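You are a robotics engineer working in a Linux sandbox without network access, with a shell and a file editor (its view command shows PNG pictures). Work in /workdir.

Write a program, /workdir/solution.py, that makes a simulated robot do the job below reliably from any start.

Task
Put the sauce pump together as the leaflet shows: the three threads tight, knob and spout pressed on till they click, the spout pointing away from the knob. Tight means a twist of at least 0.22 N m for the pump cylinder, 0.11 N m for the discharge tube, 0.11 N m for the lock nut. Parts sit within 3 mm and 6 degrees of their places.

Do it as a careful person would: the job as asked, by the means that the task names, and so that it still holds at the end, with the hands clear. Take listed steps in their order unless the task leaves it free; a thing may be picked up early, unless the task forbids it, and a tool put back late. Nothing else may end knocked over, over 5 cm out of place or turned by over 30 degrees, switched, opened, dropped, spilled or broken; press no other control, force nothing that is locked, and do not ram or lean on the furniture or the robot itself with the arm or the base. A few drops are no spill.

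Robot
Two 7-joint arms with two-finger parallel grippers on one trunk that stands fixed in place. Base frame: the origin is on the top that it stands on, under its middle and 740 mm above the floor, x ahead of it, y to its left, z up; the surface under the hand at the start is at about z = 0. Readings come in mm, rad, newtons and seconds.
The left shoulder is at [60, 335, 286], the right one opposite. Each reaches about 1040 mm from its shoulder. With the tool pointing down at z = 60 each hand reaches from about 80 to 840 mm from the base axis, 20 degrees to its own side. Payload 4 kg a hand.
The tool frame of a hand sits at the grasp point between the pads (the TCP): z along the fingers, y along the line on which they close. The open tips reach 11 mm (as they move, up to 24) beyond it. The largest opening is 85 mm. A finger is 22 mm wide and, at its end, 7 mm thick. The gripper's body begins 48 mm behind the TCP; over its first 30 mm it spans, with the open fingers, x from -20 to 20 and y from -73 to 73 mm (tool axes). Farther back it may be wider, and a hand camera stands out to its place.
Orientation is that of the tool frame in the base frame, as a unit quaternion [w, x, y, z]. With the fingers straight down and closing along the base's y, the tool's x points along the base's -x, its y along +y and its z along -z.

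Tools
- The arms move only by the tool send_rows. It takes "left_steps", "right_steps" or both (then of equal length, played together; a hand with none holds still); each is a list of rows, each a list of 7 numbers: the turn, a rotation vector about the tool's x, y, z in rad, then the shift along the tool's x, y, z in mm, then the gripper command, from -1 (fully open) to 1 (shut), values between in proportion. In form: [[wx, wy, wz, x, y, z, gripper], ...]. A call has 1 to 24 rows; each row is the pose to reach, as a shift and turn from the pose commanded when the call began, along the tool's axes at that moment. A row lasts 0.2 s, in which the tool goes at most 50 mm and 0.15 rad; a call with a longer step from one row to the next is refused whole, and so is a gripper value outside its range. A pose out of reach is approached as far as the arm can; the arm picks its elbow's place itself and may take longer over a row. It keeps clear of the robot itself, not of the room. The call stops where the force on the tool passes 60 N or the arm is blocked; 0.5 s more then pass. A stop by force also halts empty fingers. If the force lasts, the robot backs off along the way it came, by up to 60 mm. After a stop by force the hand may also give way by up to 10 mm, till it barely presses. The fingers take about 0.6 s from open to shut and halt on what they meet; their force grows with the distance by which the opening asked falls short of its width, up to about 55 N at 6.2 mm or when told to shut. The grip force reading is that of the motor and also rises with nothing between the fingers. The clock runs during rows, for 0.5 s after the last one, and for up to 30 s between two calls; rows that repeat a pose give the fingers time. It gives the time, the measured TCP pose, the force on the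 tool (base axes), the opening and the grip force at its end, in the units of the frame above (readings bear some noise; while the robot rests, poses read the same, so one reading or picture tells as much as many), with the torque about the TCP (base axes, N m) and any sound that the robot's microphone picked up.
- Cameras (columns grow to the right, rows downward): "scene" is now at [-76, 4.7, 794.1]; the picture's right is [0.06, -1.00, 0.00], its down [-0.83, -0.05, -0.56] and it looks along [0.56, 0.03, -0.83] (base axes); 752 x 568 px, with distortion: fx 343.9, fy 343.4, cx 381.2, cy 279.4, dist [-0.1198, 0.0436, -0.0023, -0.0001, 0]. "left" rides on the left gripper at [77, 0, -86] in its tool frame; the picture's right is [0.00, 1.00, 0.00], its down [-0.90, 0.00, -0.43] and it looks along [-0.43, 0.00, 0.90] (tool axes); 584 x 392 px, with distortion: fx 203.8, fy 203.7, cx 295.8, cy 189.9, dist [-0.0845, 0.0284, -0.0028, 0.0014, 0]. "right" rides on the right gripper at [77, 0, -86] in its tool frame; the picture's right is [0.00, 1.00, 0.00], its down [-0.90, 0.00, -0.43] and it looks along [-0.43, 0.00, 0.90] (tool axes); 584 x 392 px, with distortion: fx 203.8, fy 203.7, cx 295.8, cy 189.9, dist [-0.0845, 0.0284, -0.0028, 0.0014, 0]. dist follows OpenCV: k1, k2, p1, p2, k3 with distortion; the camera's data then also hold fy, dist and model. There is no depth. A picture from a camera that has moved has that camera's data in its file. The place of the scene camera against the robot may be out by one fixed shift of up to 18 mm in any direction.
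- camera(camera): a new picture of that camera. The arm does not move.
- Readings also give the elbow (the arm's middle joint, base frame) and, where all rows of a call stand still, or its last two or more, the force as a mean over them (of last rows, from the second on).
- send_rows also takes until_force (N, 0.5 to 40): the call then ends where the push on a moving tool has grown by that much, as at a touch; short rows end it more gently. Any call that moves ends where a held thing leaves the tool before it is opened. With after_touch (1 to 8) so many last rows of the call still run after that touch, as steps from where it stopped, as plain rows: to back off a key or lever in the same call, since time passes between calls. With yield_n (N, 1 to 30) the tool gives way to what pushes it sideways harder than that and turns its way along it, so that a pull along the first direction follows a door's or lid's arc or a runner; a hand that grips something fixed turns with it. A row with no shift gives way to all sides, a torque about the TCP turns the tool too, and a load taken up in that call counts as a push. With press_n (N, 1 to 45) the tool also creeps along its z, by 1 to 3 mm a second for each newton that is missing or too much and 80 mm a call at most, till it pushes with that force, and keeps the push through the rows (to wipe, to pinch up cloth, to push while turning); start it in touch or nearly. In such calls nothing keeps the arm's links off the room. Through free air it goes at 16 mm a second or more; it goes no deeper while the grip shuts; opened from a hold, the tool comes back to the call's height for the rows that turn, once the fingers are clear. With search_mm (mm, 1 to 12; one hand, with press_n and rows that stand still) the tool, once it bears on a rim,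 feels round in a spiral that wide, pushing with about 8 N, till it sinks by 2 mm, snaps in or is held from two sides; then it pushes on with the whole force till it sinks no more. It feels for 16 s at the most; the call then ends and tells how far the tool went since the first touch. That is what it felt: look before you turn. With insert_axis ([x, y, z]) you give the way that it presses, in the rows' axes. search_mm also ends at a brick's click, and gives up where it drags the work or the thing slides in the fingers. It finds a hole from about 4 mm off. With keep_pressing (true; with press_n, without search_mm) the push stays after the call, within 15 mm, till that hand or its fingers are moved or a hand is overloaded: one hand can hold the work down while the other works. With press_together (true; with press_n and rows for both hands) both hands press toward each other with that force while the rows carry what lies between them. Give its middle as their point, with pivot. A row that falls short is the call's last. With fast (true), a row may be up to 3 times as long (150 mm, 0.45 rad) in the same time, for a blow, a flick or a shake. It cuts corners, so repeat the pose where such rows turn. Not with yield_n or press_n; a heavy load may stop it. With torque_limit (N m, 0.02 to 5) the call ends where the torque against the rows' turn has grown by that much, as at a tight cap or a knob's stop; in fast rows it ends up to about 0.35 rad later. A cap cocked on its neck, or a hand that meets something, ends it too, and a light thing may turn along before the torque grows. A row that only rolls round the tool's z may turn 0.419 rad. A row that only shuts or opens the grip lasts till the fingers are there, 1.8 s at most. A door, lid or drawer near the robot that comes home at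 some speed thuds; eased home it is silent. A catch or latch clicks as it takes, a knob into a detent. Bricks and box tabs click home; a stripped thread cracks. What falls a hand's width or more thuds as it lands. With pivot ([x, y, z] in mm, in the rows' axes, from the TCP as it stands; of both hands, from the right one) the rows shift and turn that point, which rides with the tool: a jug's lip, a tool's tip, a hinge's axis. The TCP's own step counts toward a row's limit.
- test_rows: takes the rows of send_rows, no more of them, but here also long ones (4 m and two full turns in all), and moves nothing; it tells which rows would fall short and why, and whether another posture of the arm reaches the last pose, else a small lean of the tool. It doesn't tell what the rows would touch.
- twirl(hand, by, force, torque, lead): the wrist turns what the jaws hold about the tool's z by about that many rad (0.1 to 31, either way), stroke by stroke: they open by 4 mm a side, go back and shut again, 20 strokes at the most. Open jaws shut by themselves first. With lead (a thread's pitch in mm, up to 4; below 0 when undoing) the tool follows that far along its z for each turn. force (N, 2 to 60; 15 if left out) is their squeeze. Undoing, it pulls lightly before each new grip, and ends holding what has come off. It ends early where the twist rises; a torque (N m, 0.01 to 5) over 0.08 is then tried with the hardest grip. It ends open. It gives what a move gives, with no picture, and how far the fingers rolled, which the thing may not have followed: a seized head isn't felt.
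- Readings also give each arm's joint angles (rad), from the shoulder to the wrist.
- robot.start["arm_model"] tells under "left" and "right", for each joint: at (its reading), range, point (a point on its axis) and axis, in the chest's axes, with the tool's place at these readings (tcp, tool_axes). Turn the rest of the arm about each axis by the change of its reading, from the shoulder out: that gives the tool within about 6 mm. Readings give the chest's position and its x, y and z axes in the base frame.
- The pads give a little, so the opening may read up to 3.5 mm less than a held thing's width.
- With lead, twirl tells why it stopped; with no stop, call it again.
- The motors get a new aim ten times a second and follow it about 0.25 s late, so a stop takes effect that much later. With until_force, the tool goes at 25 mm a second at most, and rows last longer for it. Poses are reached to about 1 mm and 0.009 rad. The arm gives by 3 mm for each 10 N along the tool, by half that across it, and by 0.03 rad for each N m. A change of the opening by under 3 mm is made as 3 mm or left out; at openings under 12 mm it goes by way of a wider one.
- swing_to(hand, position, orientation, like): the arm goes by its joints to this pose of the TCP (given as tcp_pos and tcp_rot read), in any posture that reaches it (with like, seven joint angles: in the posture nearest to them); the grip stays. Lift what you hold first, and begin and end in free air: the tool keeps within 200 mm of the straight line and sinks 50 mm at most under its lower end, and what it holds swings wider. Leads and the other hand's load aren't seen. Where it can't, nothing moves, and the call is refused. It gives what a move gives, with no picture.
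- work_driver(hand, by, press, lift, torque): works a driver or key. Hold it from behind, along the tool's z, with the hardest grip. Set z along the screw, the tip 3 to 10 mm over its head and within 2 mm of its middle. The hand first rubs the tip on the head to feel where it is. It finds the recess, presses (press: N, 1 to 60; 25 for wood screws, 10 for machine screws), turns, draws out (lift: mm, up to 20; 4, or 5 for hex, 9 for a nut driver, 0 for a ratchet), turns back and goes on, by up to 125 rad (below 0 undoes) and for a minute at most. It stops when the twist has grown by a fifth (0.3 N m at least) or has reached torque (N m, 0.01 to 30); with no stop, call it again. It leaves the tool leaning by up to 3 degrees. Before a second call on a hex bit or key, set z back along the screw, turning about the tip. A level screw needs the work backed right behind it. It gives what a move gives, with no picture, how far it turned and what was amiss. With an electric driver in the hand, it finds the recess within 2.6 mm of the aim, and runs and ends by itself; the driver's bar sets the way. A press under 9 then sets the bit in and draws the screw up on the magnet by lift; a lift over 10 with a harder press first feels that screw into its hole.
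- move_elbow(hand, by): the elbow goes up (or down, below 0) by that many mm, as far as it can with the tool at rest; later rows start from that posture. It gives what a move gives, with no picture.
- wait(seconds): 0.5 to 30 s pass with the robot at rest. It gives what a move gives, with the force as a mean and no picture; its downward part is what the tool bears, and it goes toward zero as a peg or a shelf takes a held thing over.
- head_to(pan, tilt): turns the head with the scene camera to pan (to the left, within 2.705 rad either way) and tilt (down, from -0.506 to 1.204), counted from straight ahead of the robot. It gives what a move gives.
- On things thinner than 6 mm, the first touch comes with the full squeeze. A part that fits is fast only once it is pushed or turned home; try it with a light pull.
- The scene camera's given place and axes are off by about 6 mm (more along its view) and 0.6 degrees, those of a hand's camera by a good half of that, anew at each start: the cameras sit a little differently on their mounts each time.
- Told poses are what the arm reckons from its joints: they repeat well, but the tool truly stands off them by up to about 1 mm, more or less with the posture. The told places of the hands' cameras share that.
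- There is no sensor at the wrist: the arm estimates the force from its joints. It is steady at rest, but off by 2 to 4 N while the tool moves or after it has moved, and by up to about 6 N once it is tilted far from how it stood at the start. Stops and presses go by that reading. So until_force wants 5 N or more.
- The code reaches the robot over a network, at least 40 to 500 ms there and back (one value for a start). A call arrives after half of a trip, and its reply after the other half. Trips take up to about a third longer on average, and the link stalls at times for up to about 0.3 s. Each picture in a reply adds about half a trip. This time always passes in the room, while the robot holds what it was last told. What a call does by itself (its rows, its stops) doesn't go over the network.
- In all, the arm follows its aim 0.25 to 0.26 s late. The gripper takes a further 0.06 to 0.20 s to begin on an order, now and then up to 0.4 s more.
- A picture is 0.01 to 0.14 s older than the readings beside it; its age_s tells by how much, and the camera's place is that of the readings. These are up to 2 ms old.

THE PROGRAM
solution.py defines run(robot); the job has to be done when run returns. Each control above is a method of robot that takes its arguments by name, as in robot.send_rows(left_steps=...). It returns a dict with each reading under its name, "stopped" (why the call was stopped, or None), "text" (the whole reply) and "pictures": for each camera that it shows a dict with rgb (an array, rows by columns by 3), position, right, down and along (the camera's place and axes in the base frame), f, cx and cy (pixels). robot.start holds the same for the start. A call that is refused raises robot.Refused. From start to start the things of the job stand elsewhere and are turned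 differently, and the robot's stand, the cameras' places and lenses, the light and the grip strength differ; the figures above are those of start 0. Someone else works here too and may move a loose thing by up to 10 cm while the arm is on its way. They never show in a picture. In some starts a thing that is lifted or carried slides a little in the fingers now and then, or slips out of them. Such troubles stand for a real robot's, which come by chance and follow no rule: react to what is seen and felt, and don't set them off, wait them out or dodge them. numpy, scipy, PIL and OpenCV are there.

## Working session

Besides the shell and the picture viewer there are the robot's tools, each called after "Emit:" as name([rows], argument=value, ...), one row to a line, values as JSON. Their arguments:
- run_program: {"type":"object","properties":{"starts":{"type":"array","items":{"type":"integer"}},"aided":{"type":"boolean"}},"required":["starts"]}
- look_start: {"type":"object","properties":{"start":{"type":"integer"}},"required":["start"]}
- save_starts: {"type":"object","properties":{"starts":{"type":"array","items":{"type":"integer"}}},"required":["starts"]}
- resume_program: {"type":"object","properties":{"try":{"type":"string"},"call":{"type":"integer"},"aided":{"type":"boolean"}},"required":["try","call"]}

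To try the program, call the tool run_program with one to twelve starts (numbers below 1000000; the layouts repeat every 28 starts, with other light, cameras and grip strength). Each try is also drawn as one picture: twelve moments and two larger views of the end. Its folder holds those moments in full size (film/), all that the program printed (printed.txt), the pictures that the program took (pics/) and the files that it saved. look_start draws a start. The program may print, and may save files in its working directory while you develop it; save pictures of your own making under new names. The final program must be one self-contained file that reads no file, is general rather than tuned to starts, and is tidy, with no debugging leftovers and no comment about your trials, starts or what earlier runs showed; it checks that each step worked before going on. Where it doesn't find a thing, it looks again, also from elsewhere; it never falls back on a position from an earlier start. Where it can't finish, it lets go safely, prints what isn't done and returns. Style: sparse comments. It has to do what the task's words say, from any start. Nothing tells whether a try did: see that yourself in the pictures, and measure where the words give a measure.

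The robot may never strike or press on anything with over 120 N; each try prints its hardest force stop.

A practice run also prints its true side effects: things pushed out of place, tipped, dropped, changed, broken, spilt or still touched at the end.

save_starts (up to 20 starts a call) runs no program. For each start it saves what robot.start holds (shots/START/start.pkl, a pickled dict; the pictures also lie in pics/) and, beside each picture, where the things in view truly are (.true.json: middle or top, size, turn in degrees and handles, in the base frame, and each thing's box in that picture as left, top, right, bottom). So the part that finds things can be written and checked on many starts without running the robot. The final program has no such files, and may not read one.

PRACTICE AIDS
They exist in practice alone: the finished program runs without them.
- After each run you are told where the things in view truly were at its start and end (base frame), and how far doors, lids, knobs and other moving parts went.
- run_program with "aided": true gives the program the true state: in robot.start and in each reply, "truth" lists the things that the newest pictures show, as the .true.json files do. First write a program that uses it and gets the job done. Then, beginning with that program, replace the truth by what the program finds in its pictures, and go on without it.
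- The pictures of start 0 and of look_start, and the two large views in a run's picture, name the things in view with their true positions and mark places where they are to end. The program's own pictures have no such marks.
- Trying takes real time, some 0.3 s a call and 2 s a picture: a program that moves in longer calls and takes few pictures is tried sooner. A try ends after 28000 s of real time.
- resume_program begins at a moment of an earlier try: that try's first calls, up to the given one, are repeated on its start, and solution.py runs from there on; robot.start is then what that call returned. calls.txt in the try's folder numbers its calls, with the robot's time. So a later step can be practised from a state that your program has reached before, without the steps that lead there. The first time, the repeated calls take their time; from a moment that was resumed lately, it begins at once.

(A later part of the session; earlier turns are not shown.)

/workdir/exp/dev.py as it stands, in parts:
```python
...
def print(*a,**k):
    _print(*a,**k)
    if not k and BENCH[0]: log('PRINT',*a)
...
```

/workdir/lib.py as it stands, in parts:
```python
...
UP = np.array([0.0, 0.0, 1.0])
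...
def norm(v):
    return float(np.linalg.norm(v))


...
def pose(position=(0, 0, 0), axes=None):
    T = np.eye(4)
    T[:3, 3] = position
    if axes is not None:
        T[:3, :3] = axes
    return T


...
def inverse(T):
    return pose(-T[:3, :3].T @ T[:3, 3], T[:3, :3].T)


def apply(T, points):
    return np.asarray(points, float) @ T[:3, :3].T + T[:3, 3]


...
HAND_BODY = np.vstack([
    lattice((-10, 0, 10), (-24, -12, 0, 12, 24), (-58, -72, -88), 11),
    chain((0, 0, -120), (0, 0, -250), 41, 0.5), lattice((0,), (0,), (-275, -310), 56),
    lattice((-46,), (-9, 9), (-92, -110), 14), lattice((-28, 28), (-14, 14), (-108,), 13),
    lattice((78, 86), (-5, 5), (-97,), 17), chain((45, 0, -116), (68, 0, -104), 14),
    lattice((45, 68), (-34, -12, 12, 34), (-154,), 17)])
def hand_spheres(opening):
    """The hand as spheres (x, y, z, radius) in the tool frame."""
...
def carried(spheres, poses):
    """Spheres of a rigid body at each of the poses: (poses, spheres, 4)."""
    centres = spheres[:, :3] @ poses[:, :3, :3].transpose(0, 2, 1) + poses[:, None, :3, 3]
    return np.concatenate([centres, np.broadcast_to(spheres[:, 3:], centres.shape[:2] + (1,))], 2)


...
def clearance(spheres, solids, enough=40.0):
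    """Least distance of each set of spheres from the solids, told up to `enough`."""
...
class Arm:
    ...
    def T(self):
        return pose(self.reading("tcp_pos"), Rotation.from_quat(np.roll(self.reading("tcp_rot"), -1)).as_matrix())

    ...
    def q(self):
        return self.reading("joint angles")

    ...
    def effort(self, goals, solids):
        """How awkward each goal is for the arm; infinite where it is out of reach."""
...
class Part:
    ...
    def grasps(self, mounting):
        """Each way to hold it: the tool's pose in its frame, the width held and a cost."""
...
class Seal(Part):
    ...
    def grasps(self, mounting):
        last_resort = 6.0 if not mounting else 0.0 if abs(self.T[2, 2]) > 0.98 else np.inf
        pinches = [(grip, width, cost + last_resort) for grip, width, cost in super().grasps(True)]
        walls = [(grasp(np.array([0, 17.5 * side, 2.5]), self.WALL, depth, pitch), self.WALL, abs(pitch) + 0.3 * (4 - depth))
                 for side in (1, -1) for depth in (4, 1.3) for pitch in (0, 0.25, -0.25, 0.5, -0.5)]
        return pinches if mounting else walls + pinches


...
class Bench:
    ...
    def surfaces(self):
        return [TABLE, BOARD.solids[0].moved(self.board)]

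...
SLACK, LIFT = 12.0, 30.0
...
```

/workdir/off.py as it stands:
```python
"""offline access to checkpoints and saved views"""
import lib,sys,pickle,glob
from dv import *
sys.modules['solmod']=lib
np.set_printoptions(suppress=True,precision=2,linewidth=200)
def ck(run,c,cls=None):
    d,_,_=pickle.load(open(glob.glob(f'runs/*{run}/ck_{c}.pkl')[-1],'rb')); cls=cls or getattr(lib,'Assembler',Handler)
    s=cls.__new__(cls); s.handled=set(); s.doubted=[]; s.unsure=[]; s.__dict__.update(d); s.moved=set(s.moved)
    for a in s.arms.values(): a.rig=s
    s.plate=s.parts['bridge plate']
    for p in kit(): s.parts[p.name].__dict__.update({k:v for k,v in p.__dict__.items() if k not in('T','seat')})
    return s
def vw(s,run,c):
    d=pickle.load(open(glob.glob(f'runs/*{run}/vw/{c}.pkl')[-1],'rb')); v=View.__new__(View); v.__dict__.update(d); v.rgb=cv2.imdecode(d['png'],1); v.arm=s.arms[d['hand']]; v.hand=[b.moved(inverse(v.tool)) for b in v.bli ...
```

```bash
cd /workdir && cat src/i_bench.py && cat recon.py && cat dv.py ed.py && ls runs | tail -15
```

```text
TABLE = Solid(pose((500, 0, -50)), (2000, 2000, 50))
POSTS = [Solid(pose((60, y, 150)), (60, 190)) for y in (-335, 335)] + [Solid(pose((-60, 0, 400)), (70, 50, 450))]
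TOOL_DOWN = axes_from(-UP, -EX)
PARKING = {"left": pose((480, 660, 380), TOOL_DOWN), "right": pose((420, -520, 380), TOOL_DOWN)}
SURVEY = {"right": [(-330, 60, 305, 0.0), (-340, -80, 305, -0.8), (-200, -100, 305, -1.6), (-130, 70, 305, -0.8)],
          "left": [(60, 40, 400, 3.1), (230, 70, 305, 3.1), (230, -120, 305, 2.3), (30, -150, 305, 1.6),
                   (40, 70, 305, 1.6), (-130, 0, 305, 2.3)]}
BOARD_TURNS = (np.eye(4), pose((*2 * BOARD_MIDDLE, 0), rot(UP * np.pi)))
ALIKE = 0.55


class Bench:
    """The robot, and what it knows of the things before it."""

    def __init__(self, robot):
        self.robot, self.state, self.heard = robot, robot.start, []
        self.arms = {name: Arm(self, name) for name in HANDS}
        self.parts = {part.name: part for part in kit()}
        self.body, self.plate = self.parts["body"], self.parts["bridge plate"]
        self.body.seat = np.eye(4)
        self.board, self.last, self.fixtures, self.mistaken, self.failures = None, self.arms["left"], [], [], {}
        self.handled, self.moved, self.released = set(), set(), set()
        self.doubted, self.unsure, self.locked = [], [], False

    def surfaces(self):
        return [TABLE, BOARD.solids[0].moved(self.board)]

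    def things(self, *without):
        return self.fixtures + [solid for part in self.parts.values() if part.T is not None and part not in without
                                for solid in part.solids()]

    def solids(self, *without):
        return self.surfaces() + self.things(*without)

    def loose(self):
        held = [arm.part for arm in self.arms.values()]
        return [part for part in self.parts.values() if part.seat is None and part not in held]

    def make_way(self, arm, solids=None):
        """Parks the other arm."""
        for other in self.arms.values():
            if other is not arm and gap(other.T, PARKING[other.name])[0] > 30:
                other.travel(PARKING[other.name], solids or self.solids())

    def unknown_room(self):
        """Where things may be, as long as they haven't been seen."""
        return [TABLE, *POSTS, Solid(self.board @ pose((0, -40, 90)), (420, 200, 85)),
                Solid(self.board @ pose((0, 330, 135)), (380, 115, 135))]

    def view_from_above(self, arm, place, roll, solids):
        """A picture from a place over the board, or from as near to it as the arm gets."""
        eye, down = apply(self.board, place), rot(UP * roll) @ -self.board[:3, 1]
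        inward = unit((arm.kin.points[1] - eye) * (1, 1, 0))
        poses = np.array([arm.camera_pose(eye + back * inward, eye + back * inward - UP + 0.2 * d, d)
                          for back in range(0, 181, 30) for d in (rot(UP * turn) @ down for turn in (0, 0.8, -0.8))])
        costs = arm.effort(poses, solids) + 0.2 * np.arange(len(poses))
        costs[clearance(carried(arm.body(), poses), solids) < 8] = np.inf
        for k in [k for k in np.argsort(costs) if np.isfinite(costs[k])][:3]:
            try:
                arm.travel(poses[k], solids)
                return [arm.picture()]
            except Trouble:
                continue
        return []

    def survey(self, solids, aside=0.0):
        views = []
        for name, places in SURVEY.items():
            arm = self.arms[name]
            self.make_way(arm, solids)
            arm.grip(FULLY_OPEN)
            for u, v, z, roll in places:
                views += self.view_from_above(arm, (u + aside, v + aside, z), roll, solids)
        return views

    def overview(self):
        """A picture of the scene camera that shows the board, and the board's rough pose in it."""
        for tilt in (None, 1.15, 0.8):
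            if tilt:
                self.robot.head_to(pan=0.0, tilt=tilt)
            view = View(self.robot.camera(camera="scene")["pictures"]["scene"])
            if (board := find_board([view])) is not None:
                return view, board
        raise Trouble("the board is not to be seen")

    def survey_board(self, scenery):
        """Measures the board's pose with the hands' cameras, and how these sit on the hands. Gives their views."""
        views = []
        for aside in (0.0, -30.0, -60.0):
            views += self.survey(self.unknown_room(), aside)
            guesses = [T @ turn for T in (find_board(views), self.board) if T is not None for turn in BOARD_TURNS]
            fits = [fit(scenery, T, views, freedom((12, 12, 0), (0, 0, 0.02))) for T in guesses]
            board, support = max(fits, key=lambda f: f[1])
            if support > 0.16:
                board, support = adjust(scenery, board, views, 8.0)
            if support > 0.3:
                self.board = board
                return views
        raise Trouble("the board does not look as it should")

    def get_bearings(self):
        """Finds the board, the leaflet and the parts."""
        for arm in self.arms.values():
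            arm.move(shifted(arm.T, UP * max(1.0, 360 - arm.T[2, 3])))
        for arm in self.arms.values():
            arm.travel(PARKING[arm.name], [Solid(pose((500, 0, 0)), (2000, 2000, 280))])
        overview, rough = self.overview()
        self.board = rough
        homed = [part for part in self.parts.values() if part.home is not None]
        scenery = sum((part.shape.moved(part.home) for part in homed), BOARD + BODY)
        views = self.survey_board(scenery)
        overview.error = min((self.board @ inverse(rough @ turn) for turn in BOARD_TURNS), key=lambda T: norm(rotvec(T[:3, :3])))
        leaflet, support = find_leaflet(overview, self.board, views)
        stand = LEAFLET.solids + [Solid(pose((0, 40, 80)), (170, 55, 80))]
        self.body.T = self.board
        self.fixtures = POSTS + [
            Solid(self.board @ pose((u, v, top / 2)), (radius, top / 2)) for u, v, radius, top in PEGS] + (
            [s.moved(leaflet, 0.5) for s in stand] if support > 0.2 else self.unknown_room()[-1:])
        self.search(views, (-540, -290), (480, 250))
        for arm in reversed(self.arms.values()):
            self.make_way(arm)
            views += self.study(arm, self.over_body(arm), self.board[:3, 3] + 30 * UP)
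        self.board, _ = adjust(scenery, self.board, views, 3.0, self.things(self.body, *homed)[len(self.fixtures):])
        self.body.T = self.board

    def over_body(self, arm):
        poses = np.array([self.board @ pose(UP * z, rot(UP * turn) @ TOOL_DOWN)
                          for z in (100, 150, 220) for turn in np.arange(0, 6.2, np.pi / 4)])
        costs = arm.effort(poses, self.solids()) + poses[:, 2, 3] / 50
        costs[clearance(carried(arm.body(), poses), self.solids()) < 15] = np.inf
        return poses[np.argmin(costs)]

    def search(self, views, low, high, counts=(4, 20)):
        """Looks for all missing parts within a rectangle on the board's axes. Gives the finds that stayed doubtful."""
        if not views:
            return []
        for part in self.loose():
            if part.T is None and part.home is not None:
                T, likeness = settle_on(part, self.board @ part.home, views, POSTS, 1.0, self.board)
                part.T = T if likeness > ALIKE else None
        maps, doubts = Search(views, self.board, self.things(), low, high), []
        for count in counts:
            missing, known = [part for part in self.loose() if part.T is None], self.things()
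            guesses = [(part, T) for part in missing for T in maps.proposals(part, count)]
            guesses += [(part, T) for part in missing if part.name in self.handled and part.size < 28
                        for spots in self.ledges() for T in perches(part, spots, views, known)]
            doubts = self.accept(guesses, views, known)
        return doubts

    def accept(self, guesses, views, known):
        """Gives each part the best of its guessed poses that the views bear out. Gives the doubtful places."""
        finds, doubts = [(*settle_on(part, T, views, known, 3.5, self.board), part) for part, T in guesses], []
        for *found, part in sorted(finds, key=lambda f: -f[1]):
            centre = apply(found[0], part.middle)
            if part.T is not None or found[1] < 0.24 or any(p is part and norm(c - centre) < 8 for p, c in self.mistaken):
                continue
            if sum(p is part for p, _ in doubts) > 5:
                continue
            if found[1] < 0.6 and part.size < 25 and not self.occupied(part, found[0]):
                found = try_rests(part, found, views, known, self.board)
            T, likeness = polish(part, found, views, known, 8, self.board) if found[1] < 0.9 else found
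            if not self.occupied(part, T):
                if likeness > ALIKE:
                    part.T = T
                elif not any(p is part and norm(c - centre) < 40 for p, c in doubts):
                    doubts.append((part, centre))
        return doubts

    def ledges(self):
        """Spots where a dropped part may lie: on the plate, and on the body and its ports while the plate is off."""
        grid = np.array([(u, v, 0.0) for u in range(-57, 58, 3) for v in range(-27, 28, 3)])
        rims = [u * EX + radius * heading(a) + BOSS_TOP * UP for a in np.linspace(0, 2 * np.pi, 32)
                for u, radius in ((BIG_PORT, 11.0), (BIG_PORT, 14.0), (SMALL_PORT, 9.5))]
        tops = [(self.plate, grid + self.plate.height * UP)]
        tops += [(self.body, grid + BODY_TOP * UP), (self.body, rims)] * (self.plate.seat is None)
        return [apply(part.T, spots) for part, spots in tops if part.T is not None]

    def occupied(self, part, T):
        """Whether no loose part can be there: inside another one, or on the axis of one of the pump's ports."""
        u, v, _ = apply(inverse(self.body.T) @ T, part.middle)
        if min(np.hypot(u - port, v) for port in (BIG_PORT, SMALL_PORT)) < 9:
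            return True
        points = apply(T, thinned(skin([Solid(s.T, 0.5 * s.half) for s in part.shape.solids]), 60))
        inside = [solid.distance(points) < 1 for solid in self.things(part)]
        return np.any(inside, axis=0).mean() > 0.15

    def search_around(self, views, point, reach=150):
        middle = apply(inverse(self.board), point)[:2]
        self.search(views, middle - reach, middle + reach, (5,))

    def views_around(self, point, height):
        arm = min(self.arms.values(), key=lambda a: norm(a.kin.points[1] - point))
        self.make_way(arm)
        arm.grip(FULLY_OPEN)
        u, v, _ = apply(inverse(self.board), point)
        return [view for du, dv in ((-70, 0), (70, 0), (0, -70))
                for view in self.view_from_above(arm, (u + du, min(v, 90) + dv, height), SURVEY[arm.name][1][3], self.solids())]

    def look_around(self, point, height):
        self.search_around(self.views_around(point, height), point, 0.8 * height)

    def look_closely(self, point):
        self.look_around(point, 210 + 0.6 * max(part.height for part in self.loose() if part.T is None))

    def locate(self, part, near=None):
        """Makes sure that the part's place is known, looking again, closer and from elsewhere if need be."""
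        if part.T is None and near is not None:
            self.look_around(near, 310)
            if part.T is None:
                self.look_closely(near)
        for aside in (0.0, -50.0):
            if part.T is None:
                views = self.survey(self.solids(), aside)
                self.recheck(views)
                doubts = self.search(views, (-620, -330), (560, 330))
                self.mistaken = []
                for centre in [c for p, c in doubts if p is part][:2]:
                    if part.T is None:
                        self.look_closely(centre)
        if part.T is None:
            raise Missing(f"the {part.name} is not to be found")

    def recheck(self, views, *without):
        """Forgets the places of loose parts that are plainly no longer there. Gives those places."""
        gone = []
        for part in self.loose():
            if part.T is not None and part not in without:
                others, points = self.things(part), apply(part.T, part.core)
                clear = [v for v in views if norm(v.eye - part.centre) < 380 and v.sees(points, others, 25).mean() > 0.8]
                if clear and settle_on(part, part.T, clear, others, 2.0, self.board)[1] < 0.4:
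                    gone.append(part.centre)
                    part.T = None
        return gone

    def study(self, arm, T, point, onward=(), aside=0 * EX):
        """Two pictures of a point: one with the tool turned about it, never from straight above, and one from near T."""
        solids, views = self.solids(), []
        overhead = not arm.part and unit((T @ arm.mount)[:3, 3] - point)[2] > 0.96
        slanted = motion(np.r_[0, 0, 0, np.cross(T[:3, 2], -UP) * overhead], point) @ T
        for start, turns, beyond in ((slanted, (1.57, -1.57, 1.1, -1.1, 0.6, -0.6), ()), (T, (0.0,), onward)):
            choices = [(turn, lift, share) for turn in turns for lift in (0, 25, 60, 110) for share in (1, 0)]
            poses = np.array([motion(np.r_[0, 0, lift, 0, 0, turn], point) @ start @ pose(aside * share)
                              for turn, lift, share in choices])
            costs = arm.effort(poses, solids) + [1.2 * abs(abs(turn) - 1.57) + lift / 50 - share for turn, lift, share in choices]
            room = clearance(carried(arm.body(), poses), solids)
            costs += np.where(room > min(8.0, room.max() - 1), 0, np.inf)
            eyes = (poses @ arm.mount)[:, :3, 3]
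            costs += [3 * any(s.hides(point[None], eye, 0)[0] and s.distance(point) > 1 for s in solids) for eye in eyes]
            best = [k for k in np.argsort(costs) if np.isfinite(costs[k])]
            for k, insist in [(k, False) for k in best[:3]] + [(k, True) for k in best[:len(turns) == 1]]:
                try:
                    arm.travel(poses[k], solids, beyond, insist)
                except Trouble:
                    continue
                views.append(arm.picture())
                break
        return views
from off import *
import json,time
run,nm,count=sys.argv[1],sys.argv[2],int(sys.argv[3])
s=ck('069_start232',53); P=s.parts
F=sorted(glob.glob(f'runs/{run}/pics/*.png'),key=lambda f:int(f.split('/')[-1].split('_')[0]))
def pic(f):
    d=json.load(open(f[:-4]+'.json')); d['rgb']=cv2.imread(f)[...,::-1]; return d,f.split('_')[-1][:-4]
def view(f,w=85):
    d,h=pic(f); s.state[h+'_grip_width']=w; return View(d,s.arms[h])
for a in s.arms.values(): a.correction=np.eye(4)
H=[f for f in F[3:] if 'scene' not in f]; V=[view(f) for f in H[:10]]
homed=[p for p in P.values() if p.home is not None]; scenery=sum((p.shape.moved(p.home) for p in homed),BOARD+BODY)
B,sup=max((fit(scenery,find_board(V)@t,V,freedom((12,12,0),(0,0,.02))) for t in BOARD_TURNS),key=lambda f:f[1])
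B,sup=adjust(scenery,B,V,8.); V+=[view(f) for f in H[10:14]]; B,sup=adjust(scenery,B,V,3.); print(B[:3,3],sup)
s.board=s.body.T=B; ov=View(pic([f for f in F[3:] if 'scene' in f][0])[0]); ov.error=min((B@inverse(find_board([ov])@t) for t in BOARD_TURNS),key=lambda T:norm(rotvec(T[:3,:3])))
leaf,sup=find_leaflet(ov,B,V); stand=LEAFLET.solids+[Solid(pose((0,40,80)),(170,55,80))]
s.fixtures=POSTS+[Solid(B@pose((u,v,top/2)),(r,top/2)) for u,v,r,top in PEGS]+[x.moved(leaf,.5) for x in stand]
for p in P.values():
    if p is not s.body: p.T=None
s.search(V,(-540,-290),(480,250)); print([p.name for p in s.loose() if p.T is None])
for n,step,u,z,*_ in s.steps()[:count]: P[n].seat=pose((u,0,z))
s.place_pump(B); part=P[nm]; part.T=None; s.handled.add(nm); s.sight_pump([view(f) for f in H[-6:-3]])
W=[view(f) for f in H[-3:]]; s.search_around(W,B[:3,3],200); print(inverse(B)@part.T,np.degrees(np.arccos(part.T[2,2])),hover(part,part.T,B))
s.V=None
for a in s.arms.values(): a.rig=None
pickle.dump(({k:v for k,v in s.__dict__.items() if k!='robot'},0,0),open(f'runs/{run}/ck_0.pkl','wb'))
sheet([overlay(v,[(part.shape,part.T)],part.centre,(60,50),3) for v in W],3,f'v/{run[-3:]}.png')
from lib import *
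import pickle
def proj(p,P):
    d=np.asarray(P,float)-p['position']; x=d@p['right']; y=d@p['down']; z=np.maximum(d@p['along'],1e-3)
    x=x/z;y=y/z;k1,k2,p1,p2,k3=p['dist'];r=x*x+y*y;s=1+r*(k1+k2*r)
    return np.stack([p['f']*(x*s+2*p1*x*y+p2*(r+2*x*x))+p['cx'],p['fy']*(y*s+p1*(r+2*y*y)+2*p2*x*y)+p['cy']],-1)
def rect(p,o,a,b,ar,br,sc,grid=20):
    A,B=np.meshgrid(np.arange(ar[0],ar[1],1/sc),np.arange(br[0],br[1],1/sc))
    uv=proj(p,o+A[...,None]*a+B[...,None]*b).astype(np.float32)
    im=cv2.remap(p['rgb'][...,::-1].copy(),uv[...,0],uv[...,1],cv2.INTER_CUBIC)
    if grid:
        ov=im.copy()
        for t in range(-1000,1000,grid):
            if ar[0]<t<ar[1]:
                x=int((t-ar[0])*sc); cv2.line(ov,(x,0),(x,9999),(0,255,0),1); cv2.putText(im,str(t),(x-8,12),0,.35,(0,255,255)); cv2.putText(ov,str(t),(x-8,12),0,.35,(0,255,255))
            if br[0]<t<br[1]:
                y=int((t-br[0])*sc); cv2.line(ov,(0,y),(9999,y),(0,255,0),1); cv2.putText(im,str(t),(0,y+4),0,.35,(0,255,255)); cv2.putText(ov,str(t),(0,y+4),0,.35,(0,255,255))
        im=cv2.addWeighted(im,.75,ov,.25,0)
    return im
def sheet(ims,n,path):
    h=max(i.shape[0] for i in ims); w=max(i.shape[1] for i in ims)
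    ims=[cv2.copyMakeBorder(i,0,h-i.shape[0],0,w-i.shape[1],0) for i in ims]
    while len(ims)%n: ims.append(ims[0]*0)
    cv2.imwrite(path,np.vstack([np.hstack(ims[j:j+n]) for j in range(0,len(ims),n)]))
class FakeArm:
    def __init__(s,name,mount): s.name=name; s.mount=mount; s.correction=np.eye(4); s.width=85
def load(path):
    D=pickle.load(open(path,'rb')); A={h:FakeArm(h,D['mount'][h]) for h in HANDS}; V=[]
    for s in D['shots']:
        A[s['hand']].width=s['width']; v=View(s['p'],A[s['hand']]); v.tag=s.get('tag','survey'); V.append(v)
    return D,A,V
def overlay(view,items,c=None,half=(60,45),sc=4,solids=(),text=''):
    if c is None: x0,y0=0,0; im=view.rgb[...,::-1]
    else:
        x,y=np.clip(np.int32(view.project(np.array(c,float))),0,[583,391]); x0,y0=x-half[0],y-half[1]
        im=cv2.copyMakeBorder(view.rgb[...,::-1],300,300,300,300,0)[y0+300:y0+300+2*half[1],x0+300:x0+300+2*half[0]]
    im=cv2.resize(im,None,fx=sc,fy=sc,interpolation=cv2.INTER_CUBIC)
    for k,(shape,T) in enumerate(items):
        p,_,_=shape.edges(apply(inverse(T),view.eye)); p=apply(T,p)
        if not len(p): continue
        for uv in view.project(p[view.sees(p,solids)]):
            cv2.circle(im,tuple(np.int32(((uv-(x0,y0)+.5)*sc-.5)*8)),9,((0,255,0),(255,0,255),(255,255,0))[k%3],-1,cv2.LINE_AA,3)
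    cv2.putText(im,text,(2,13),0,.45,(255,255,255),1)
    return im
def plane(view,T,ar,br,sc,grid=10):
    P=view.place; p=dict(position=P[:3,3],right=P[:3,0],down=P[:3,1],along=P[:3,2],f=view.focal[0],fy=view.focal[1],cx=view.centre[0],cy=view.centre[1],dist=view.dist,rgb=view.rgb)
    return rect(p,T[:3,3],T[:3,0],T[:3,1],ar,br,sc,grid)
def sub(f,a,b):
    f=f if '/' in f else [x for x in __import__('glob').glob('/workdir/src/'+f+'_*.py')][0]
    s=open(f).read(); assert s.count(a)==1,(f,a,s.count(a)); open(f,'w').write(s.replace(a,b))
def between(f,a,z,b):
    f=f if '/' in f else [x for x in __import__('glob').glob('/workdir/src/'+f+'_*.py')][0]
    s=open(f).read(); i=s.index(a); j=s.index(z,i+1) if z else len(s); open(f,'w').write(s[:i]+b+s[j:])
068_start235
069_start232
070_start232
071_start236
071_start237
071_start238
071_start239
071_start240
071_start241
071_start242
071_start243
071_start244
071_start245
071_start246
071_start247
```

```bash
cd /workdir && sed -n 1,240p src/h_search.py
```

```text
def open_pixels(view, solids):
    """1 where the picture shows the table or what lies on it, 0 where one of the solids is in the way."""
    rows, columns = view.rgb.shape[:2]
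    uv = np.stack(np.meshgrid(np.arange(1, columns, 3.0), np.arange(1, rows, 3.0)), 2)
    rays = cv2.undistortPoints(((uv - view.centre) / view.focal).reshape(-1, 1, 2), np.eye(3), view.dist)[:, 0]
    rays, eye = np.column_stack([rays, np.ones(len(rays))]) @ view.place[:3, :3].T, view.eye
    ground = eye + rays * (eye[2] / np.maximum(-rays[:, 2:], 0.2))
    free = rays[:, 2] < -0.2
    for solid in solids:
        free[free] = ~solid.hides(ground[free], eye, 2.5)
    return cv2.resize(free.reshape(uv.shape[:2]).astype(np.float32), (columns, rows))


def resting(part, axes, place):
    """The part's pose with its middle over the place and its lowest point at the place's height."""
    lowest = (part.skin @ axes.T)[:, 2].min() if not isinstance(part, Ball) else (axes @ part.middle)[2] - part.size
    return pose(place - (axes @ part.middle) * (1, 1, 0) - lowest * UP, axes)


class Search:
    """Edges and colours of several views, gathered on level planes, in which outlines are tried everywhere."""

    CELL, STEP, LEVELS, BINS, RIM = 2.0, 6.0, 11, 8, 46

    def __init__(self, views, board, known, low, high):
        self.board = board
        self.grid = np.stack(np.meshgrid(*[np.arange(a, b, self.CELL) for a, b in zip(low, high)], [0.0]), -1)[:, :, 0]
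        rows, columns = self.grid.shape[:2]
        rims = [bar((*(BOARD_MIDDLE + BOARD_HALF * a), 8), (*(BOARD_MIDDLE + BOARD_HALF * b), 8), 0.5, 4).moved(board)
                for a, b in (((1, 1), (1, -1)), ((1, -1), (-1, -1)), ((-1, -1), (-1, 1)), ((-1, 1), (1, 1)))]
        layers = [(v, open_pixels(v, v.blinds + known), open_pixels(v, rims)) for v in views]
        self.edges = np.zeros((self.LEVELS, self.BINS, rows + 2 * self.RIM, columns + 2 * self.RIM), np.int8)
        self.colours = np.zeros((self.LEVELS, len(COLOURS)) + self.edges.shape[2:], np.int8)
        inner = np.s_[self.RIM:-self.RIM, self.RIM:-self.RIM]
        for level in range(self.LEVELS):
            points = apply(board, self.grid + UP * level * self.STEP).astype(np.float32)
            total = sum(self.contribution(points, *layer) for layer in layers)
            mean = total[..., 1:3] / (total[..., :1] + 0.02)
            for k in range(self.BINS):
                angle = 2 * np.pi * k / self.BINS
                along = cv2.GaussianBlur(mean[..., 0] * np.cos(angle) + mean[..., 1] * np.sin(angle), (0, 0), 0.6)
                self.edges[level, k][inner] = 100 * np.clip(along, -0.15, 0.6)
            self.colours[level][(slice(None), *inner)] = np.moveaxis(total[..., 4:] / (total[..., 3:4] + 0.02), 2, 0) / 2.55

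    def contribution(self, points, view, free, off_rims):
        coarse = points[::4, ::4]
        way = view.eye - coarse
        far = np.linalg.norm(way, axis=2)
        wide = np.stack(np.meshgrid(np.arange(points.shape[1]) / 4, np.arange(points.shape[0]) / 4), 2).astype(np.float32)
        spread = cv2.remap(np.dstack([view.project(coarse), (way[..., 2] / far) ** 4 * (250 / far) ** 2]).astype(np.float32),
                           wide, None, cv2.INTER_LINEAR, borderMode=cv2.BORDER_REPLICATE)
        uv = np.ascontiguousarray(spread[..., :2])
        weight = cv2.erode(cv2.remap(free, uv, None, cv2.INTER_LINEAR), np.ones((3, 3))) * spread[..., 2]
        tones = sample(view.tones, uv)
        gx, gy = (cv2.Sobel(tones, cv2.CV_32F, *d, scale=0.125) for d in ((1, 0), (0, 1)))
        scale = 1 / ((gx * gx + gy * gy).sum(2) + 0.035**2)
        ones, trust = np.ones_like(weight), sample(off_rims, uv)
        found = [trust, (gy * gy - gx * gx).sum(2) * scale * trust, -2 * (gx * gy).sum(2) * scale * trust]
        return np.dstack(found + [ones, cv2.remap(view.colours, uv, None, cv2.INTER_NEAREST)]) * weight[..., None]

    def mean(self, maps, points, kinds):
        rows, columns = self.grid.shape[:2]
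        total = np.zeros((rows, columns), np.int16)
        cells = np.round(points / (self.CELL, self.CELL, self.STEP)).astype(int) + (self.RIM, self.RIM, 0)
        for (x, y, level), kind in zip(cells, kinds):
            total += maps[min(level, self.LEVELS - 1), kind, y:y + rows, x:x + columns]
        return total * np.float32(0.01 / len(points))

    def proposals(self, part, count):
        """The likeliest few poses of the part for each way that it can rest."""
        outside = (np.abs(self.grid[..., :2] - BOARD_MIDDLE) - BOARD_HALF).max(axis=2)
        surfaces = [(BOARD_TOP, outside < 0.5 * part.size), (0.0, outside > -0.5 * part.size)]
        inner, found = part.core, []
        for rest in part.rests():
            base = resting(part, rest, np.zeros(3))
            shape = part.shape.moved(base)
            points, tangents, _ = shape.edges(UP * 3000)
            if (points[:, 2] < 54).sum() < 12:
                points, tangents = shape.creases[:, :3], shape.creases[:, 3:6]
            keep = thinned(np.flatnonzero(points[:, 2] < 54), 70)
            points, slopes = points[keep], np.arctan2(tangents[keep, 1], tangents[keep, 0])
            inside = apply(base, inner)
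            inside = inside[inside[:, 2] < 54]
            turns = 1 if part.round and abs(rest[2, 2]) > 0.99 else int(1.3 * part.size) + 4
            best, poses, which = np.zeros(outside.shape, np.float32), [], np.zeros(outside.shape, np.int16)
            for yaw in np.linspace(0, 2 * np.pi, turns, endpoint=False):
                bins = np.round((slopes + yaw) * self.BINS / np.pi).astype(int) % self.BINS
                for height, allowed in surfaces:
                    T = pose(UP * height, rot(UP * yaw))
                    tint = self.mean(self.colours, apply(T, inside), [COLOURS.index(part.colour)] * len(inside))
                    outline = self.mean(self.edges, apply(T, points), bins)
                    score = (0.3 * tint**2 if part.colour == "wire" else (outline + 0.03) * (0.1 + tint)) * allowed
                    which[score > best] = len(poses)
                    best = np.maximum(best, score)
                    poses.append(T @ base)
            peaks = np.argwhere((best == cv2.dilate(best, np.ones((7, 7)))) & (best > 0.02))
            peaks = sorted(map(tuple, peaks), key=lambda at: -best[at])[:count]
            found += [(best[at], self.board @ pose(self.grid[at]) @ poses[which[at]]) for at in peaks]
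        top = max((score for score, _ in found), default=0)
        return [T for score, T in found if score > 0.3 * top]


def tint(part, T, views, solids):
    """How far the pictures show the part's colour where it would be."""
    points, seen = apply(T, part.core), []
    for view in views:
        uv = view.project(points[view.sees(points, solids)]).round().astype(int)
        seen += list(view.colours[uv[:, 1], uv[:, 0], COLOURS.index(part.colour)])
    return float(np.sum(seen)) / 255 / (len(seen) + 1)


def showing(part, base, spots, view, solids):
    """For the part shifted from the base pose to each spot: the shares of it in view, in its colour and in outline."""
    def pixels(points):
        return view.project(spots[:, None] + apply(base, points))

    seen = view.sees((spots[:, None] + apply(base, part.core)).reshape(-1, 3), solids).reshape(len(spots), -1)
    colours = sample(view.colours[..., COLOURS.index(part.colour)], pixels(part.core)) / 255
    points, tangents, _ = part.shape.edges(apply(inverse(base), view.eye - spots.mean(axis=0)))
    keep = thinned(np.arange(len(points)), 30)
    uv = pixels(points[keep])
    across = 1.5 * unit(pixels(points[keep] + tangents[keep]) - uv)[..., ::-1] * (1, -1)
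    steps = np.linalg.norm(sample(view.tones, uv + across) - sample(view.tones, uv - across), axis=2)
    return np.array([seen.mean(axis=1), (colours * seen).mean(axis=1), ramp(steps, 0.01, 0.06).mean(axis=1) * seen.mean(axis=1)])


def perches(part, spots, views, solids):
    """For each way that a small part can rest, its poses over the few spots where it shows best."""
    found = []
    for rest in [rest for rest in part.rests() if not 0.1 < abs(rest[2, 2]) < 0.99]:
        bases = [resting(part, rot(UP * turn) @ rest, np.zeros(3)) for turn in SPINS[:1 if abs(rest[2, 2]) > 0.99 else 16:2]]
        seen, colour, outline = np.swapaxes([sum(showing(part, T, spots, v, solids) for v in views) for T in bases], 0, 1)
        scores = colour * outline / (seen + 0.4) ** 2 * (colour > 0.35 * seen)
        for _ in range(3):
            k, at = np.unravel_index(scores.argmax(), scores.shape)
            found += [shifted(bases[k], spots[at])] * int(scores[k, at] > 0.12)
            scores[:, np.linalg.norm(spots - spots[at], axis=1) < 8] = 0
    return found


def band_contrast(cylinder, T, views, solids):
    """How much darker the cylinder looks where its knurled band should be than at its other end."""
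    shades = ([], [])
    for view in views:
        x, y, _ = apply(inverse(T), view.eye)
        patch = np.array([20.5 * heading(np.arctan2(y, x) + a) + z * UP for a in np.linspace(-0.9, 0.9, 9) for z in (-3, 0, 3)])
        for shade, height in zip(shades, (9.0, cylinder.height - 9.0)):
            points = apply(T, patch + height * UP)
            shade += list(sample(view.tones, view.project(points)[None])[0, view.sees(points, solids), 0])
    return np.mean(shades[1]) - np.mean(shades[0]) if min(map(len, shades)) > 10 else 0.0


def hover(part, T, board):
    """How far the part's lowest point is over the board or the table."""
    points = apply(inverse(board) @ T, part.skin if not isinstance(part, Ball) else [part.middle])
    ground = BOARD_TOP * (np.abs(points[:, :2] - BOARD_MIDDLE) < BOARD_HALF - 2).all(axis=1)
    return (points[:, 2] - ground).min() - part.size * isinstance(part, Ball)


def settle_on(part, T, views, solids, spread, board):
    """Fits a resting part near T to the views. Gives its pose and its likeness, about 1 for the real thing."""
    points, chosen = apply(T, part.core), []
    for view in sorted(views, key=lambda v: norm(v.eye - points.mean(axis=0))):
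        if len(chosen) < 4 and view.sees(points, solids, 10).mean() > 0.35:
            chosen.append(view)
    if isinstance(part, Ball):
        turns = np.zeros((6, 0))
    elif part.round:
        flat = abs(T[2, 2]) > 0.99 and part.height > 0.8 * part.size
        turn = spread * (0.012 if flat else min(0.06, 2.0 / part.size))
        turns = freedom(0, (turn, turn, 0), T[:3, :3])
    else:
        turns = freedom(0, spread * 0.035)
    free = np.hstack([freedom((spread, spread, min(spread, 3.0))), turns])
    T, support = fit(part.shape, T, chosen, free, solids, layer=part.layer)
    space = hover(part, T, board)
    if chosen and 0.8 < abs(space) and space < 4:
        sight = unit(sum(unit(view.eye - apply(T, part.middle)) for view in chosen))
        down = fit(part.shape, shifted(T, -space * sight / max(sight[2], 0.5)), chosen,
                   np.hstack([freedom((1.5, 1.5, 0.2)), 0.3 * turns]), solids, layer=part.layer, tries=200)
        T, support = down if space < -1.5 or down[1] > 0.88 * support else (T, support)
    mirrors = part.colour == "steel" and part.round and abs(T[2, 2]) > 0.98
    return T, support * (0.25 + 0.75 * max(tint(part, T, chosen, solids), 0.65 * mirrors)) / part.usual


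def try_rests(part, found, views, solids, board):
    """Tries the fit again with a round part resting in each of its ways."""
    T = found[0]
    turns = np.arctan2(T[1, 2], T[0, 2]) + SPINS[::4]
    place = np.r_[apply(T, part.middle)[:2], apply(T, part.skin)[:, 2].min() - hover(part, T, board)]
    for rest in part.rests() if part.round and not isinstance(part, Ball) else ():
        for turn in turns if abs(rest[2, 2]) < 0.99 else turns[:1]:
            rival = settle_on(part, resting(part, rot(UP * turn) @ rest, place), views, solids, 3.0, board)
            found = rival if rival[1] > found[1] + 0.06 else found
    return found


def polish(part, found, views, solids, tries, board):
    """Tries the fit again from turned poses, for a part that leans on something."""
    rng = np.random.default_rng(2)
    for _ in range(0 if isinstance(part, Ball) else tries):
        T = found[0]
        start = motion(np.r_[0, 0, 0, rng.normal(size=3) * min(0.4, 9 / part.size)], apply(T, part.middle)) @ T
        found = max(found, settle_on(part, start, views, solids, 3.5, board), key=lambda f: f[1])
    return found


def find_board(views):
    """The board's rough pose, from its colour; it may be the wrong way round."""
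    grid = np.stack(np.meshgrid(np.arange(0, 1100, 3.0), np.arange(-600, 600, 3.0), [BOARD_TOP]), -1)[:, :, 0]
    votes = np.zeros(grid.shape[:2])
    for view in views:
        uv = view.project(grid).astype(np.float32)
        hue, depth, light = np.moveaxis(cv2.cvtColor(sample(view.rgb, uv), cv2.COLOR_RGB2HSV), 2, 0)
        yellow = (hue > 15) & (hue < 38) & (depth > 120) & (light > 40)
        votes += (yellow - 0.4) * cv2.remap(open_pixels(view, view.blinds), uv, None, cv2.INTER_NEAREST)
    mask = cv2.morphologyEx(np.uint8(votes > 0), cv2.MORPH_OPEN, np.ones((3, 3)))
    count, labels, stats, _ = cv2.connectedComponentsWithStats(mask)
    if count < 2:
        return None
    centre, size, angle = cv2.minAreaRect(grid[labels == 1 + np.argmax(stats[1:, 4])][:, :2].astype(np.float32))
    if np.abs(np.sort(size)[::-1] - 2 * BOARD_HALF).max() > 45:
        return None
    return pose((*centre, 0), rot(UP * np.radians((angle + 90 * (size[0] < size[1])) % 180))) @ pose((*-BOARD_MIDDLE, 0))


def find_leaflet(view, board, views):
    """The leaflet's pose behind the board, roughly from the scene's view and then from the others."""
    poses = np.array([board @ pose((u, v, 0), rot(UP * yaw)) for u in range(-200, 201, 12) for v in range(220, 340, 8)
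                      for yaw in np.arange(-0.4, 0.41, 0.04)], np.float32)
    points, tangents, _ = LEAFLET.edges(apply(inverse(board @ pose((0, 270, 0))), view.eye))
    keep = thinned(np.arange(len(points)), 70)
    tones, scores = cv2.GaussianBlur(view.tones[..., 0], (0, 0), 1.5), []
    for batch in np.array_split(poses, 20):
        uv, ahead = (view.project(p @ batch[:, :3, :3].transpose(0, 2, 1) + batch[:, None, :3, 3])
                     for p in (points[keep], points[keep] + tangents[keep]))
        across = 2.5 * unit(ahead - uv)[..., ::-1] * (1, -1)
        scores.append(np.minimum(np.abs(sample(tones, uv + across) - sample(tones, uv - across)), 0.15).mean(axis=1))
    rough = poses[np.argsort(-np.concatenate(scores))[:24:4]].astype(float)
    return max((fit(LEAFLET, T, views, freedom((18, 14, 0), (0, 0, 0.03))) for T in rough), key=lambda f: f[1])
```

```bash
cd /workdir && export OMP_NUM_THREADS=1 OPENBLAS_NUM_THREADS=1 && cat > t_why.py <<'EOF'
from off import *
from lib import *
import time
def why(s,arm,part,T,ways):
    tools=np.array([T@w[0] for w in ways]); widths=np.array([w[1] for w in ways])
    ok=(tools[:,2,2]<.03)&(np.abs(tools[:,2,1])<.75); print('orient',ok.sum(),'of',len(ok))
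    things=s.things(part); own=part.solids(T)
    for nm,sp,back,up,solids,least in (('shut surf',0,0,0,s.surfaces(),1.),('body',2,0,0,s.surfaces(),5.),('own',0,0,0,own,-.6),('things',0,0,0,things,1.),('wide surf',1,0,0,s.surfaces(),1.),('wide things',1,0,0,things,1.),('25',1,25,0,things+own,2.),('50',1,50,0,things+own,3.),('up15',0,0,15,things,1.5),('up30',0,0,30,things,3.)):
        best=-99
        for k in np.flatnonzero(ok):
            spheres=[hand_spheres(widths[k]),hand_spheres(min(85,widths[k]+SLACK)),HAND_BODY][sp]
            r=clearance(carried(spheres,(pose(up*UP)@tools[k]@pose((0,0,-back)))[None]),solids,8.)[0]; best=max(best,r)
            if r<least: ok[k]=False
        print('  ',nm,ok.sum(),round(best,1))
    if ok.any(): print('effort',arm.effort(tools[ok],s.solids(part)))
for run,nm in (('071_start241','bridge plate'),('071_start246','spout')):
    s=ck(run,0); p=s.parts[nm]; print(inverse(s.board)@p.T)
    why(s,s.arms['left'],p,p.T,p.grasps(False))
    print([(q.name,apply(inverse(s.board),q.centre).round()) for q in s.parts.values() if q.T is not None and norm(q.centre-p.centre)<120])
EOF
python3 t_why.py; ls v/241.png v/246.png
```

```text
[[  0.83  -0.44   0.35 125.8 ]
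 [  0.56   0.65  -0.52  -3.79]
 [ -0.     0.63   0.78  29.3 ]
 [  0.     0.     0.     1.  ]]
orient 300 of 420
   shut surf 0 -0.8
   body 0 -99
   own 0 -99
   things 0 -99
   wide surf 0 -99
   wide things 0 -99
   25 0 -99
   50 0 -99
   up15 0 -99
   up30 0 -99
[('blue ball', array([34., -8., 32.])), ('discharge tube', array([34., -8., 93.])), ('bridge plate', array([127.,  -5.,  31.])), ('lock nut', array([102., -96.,  18.])), ('knob', array([100.,  14.,  28.]))]
[[  0.35  -0.18   0.92  25.85]
 [ -0.94  -0.05   0.34 -88.49]
 [ -0.02  -0.98  -0.19  27.08]
 [  0.     0.     0.     1.  ]]
orient 396 of 792
   shut surf 100 7.8
   body 98 8.0
   own 86 0.2
   things 19 5.8
   wide surf 19 6.4
   wide things 12 4.2
   25 12 8.0
   50 12 8.0
   up15 6 8.0
   up30 1 8.0
effort [inf]
[('body', array([-2., -4., 25.])), ('blue ball', array([36., -4., 33.])), ('spout', array([  58., -106.,   22.]))]
v/241.png
v/246.png
```

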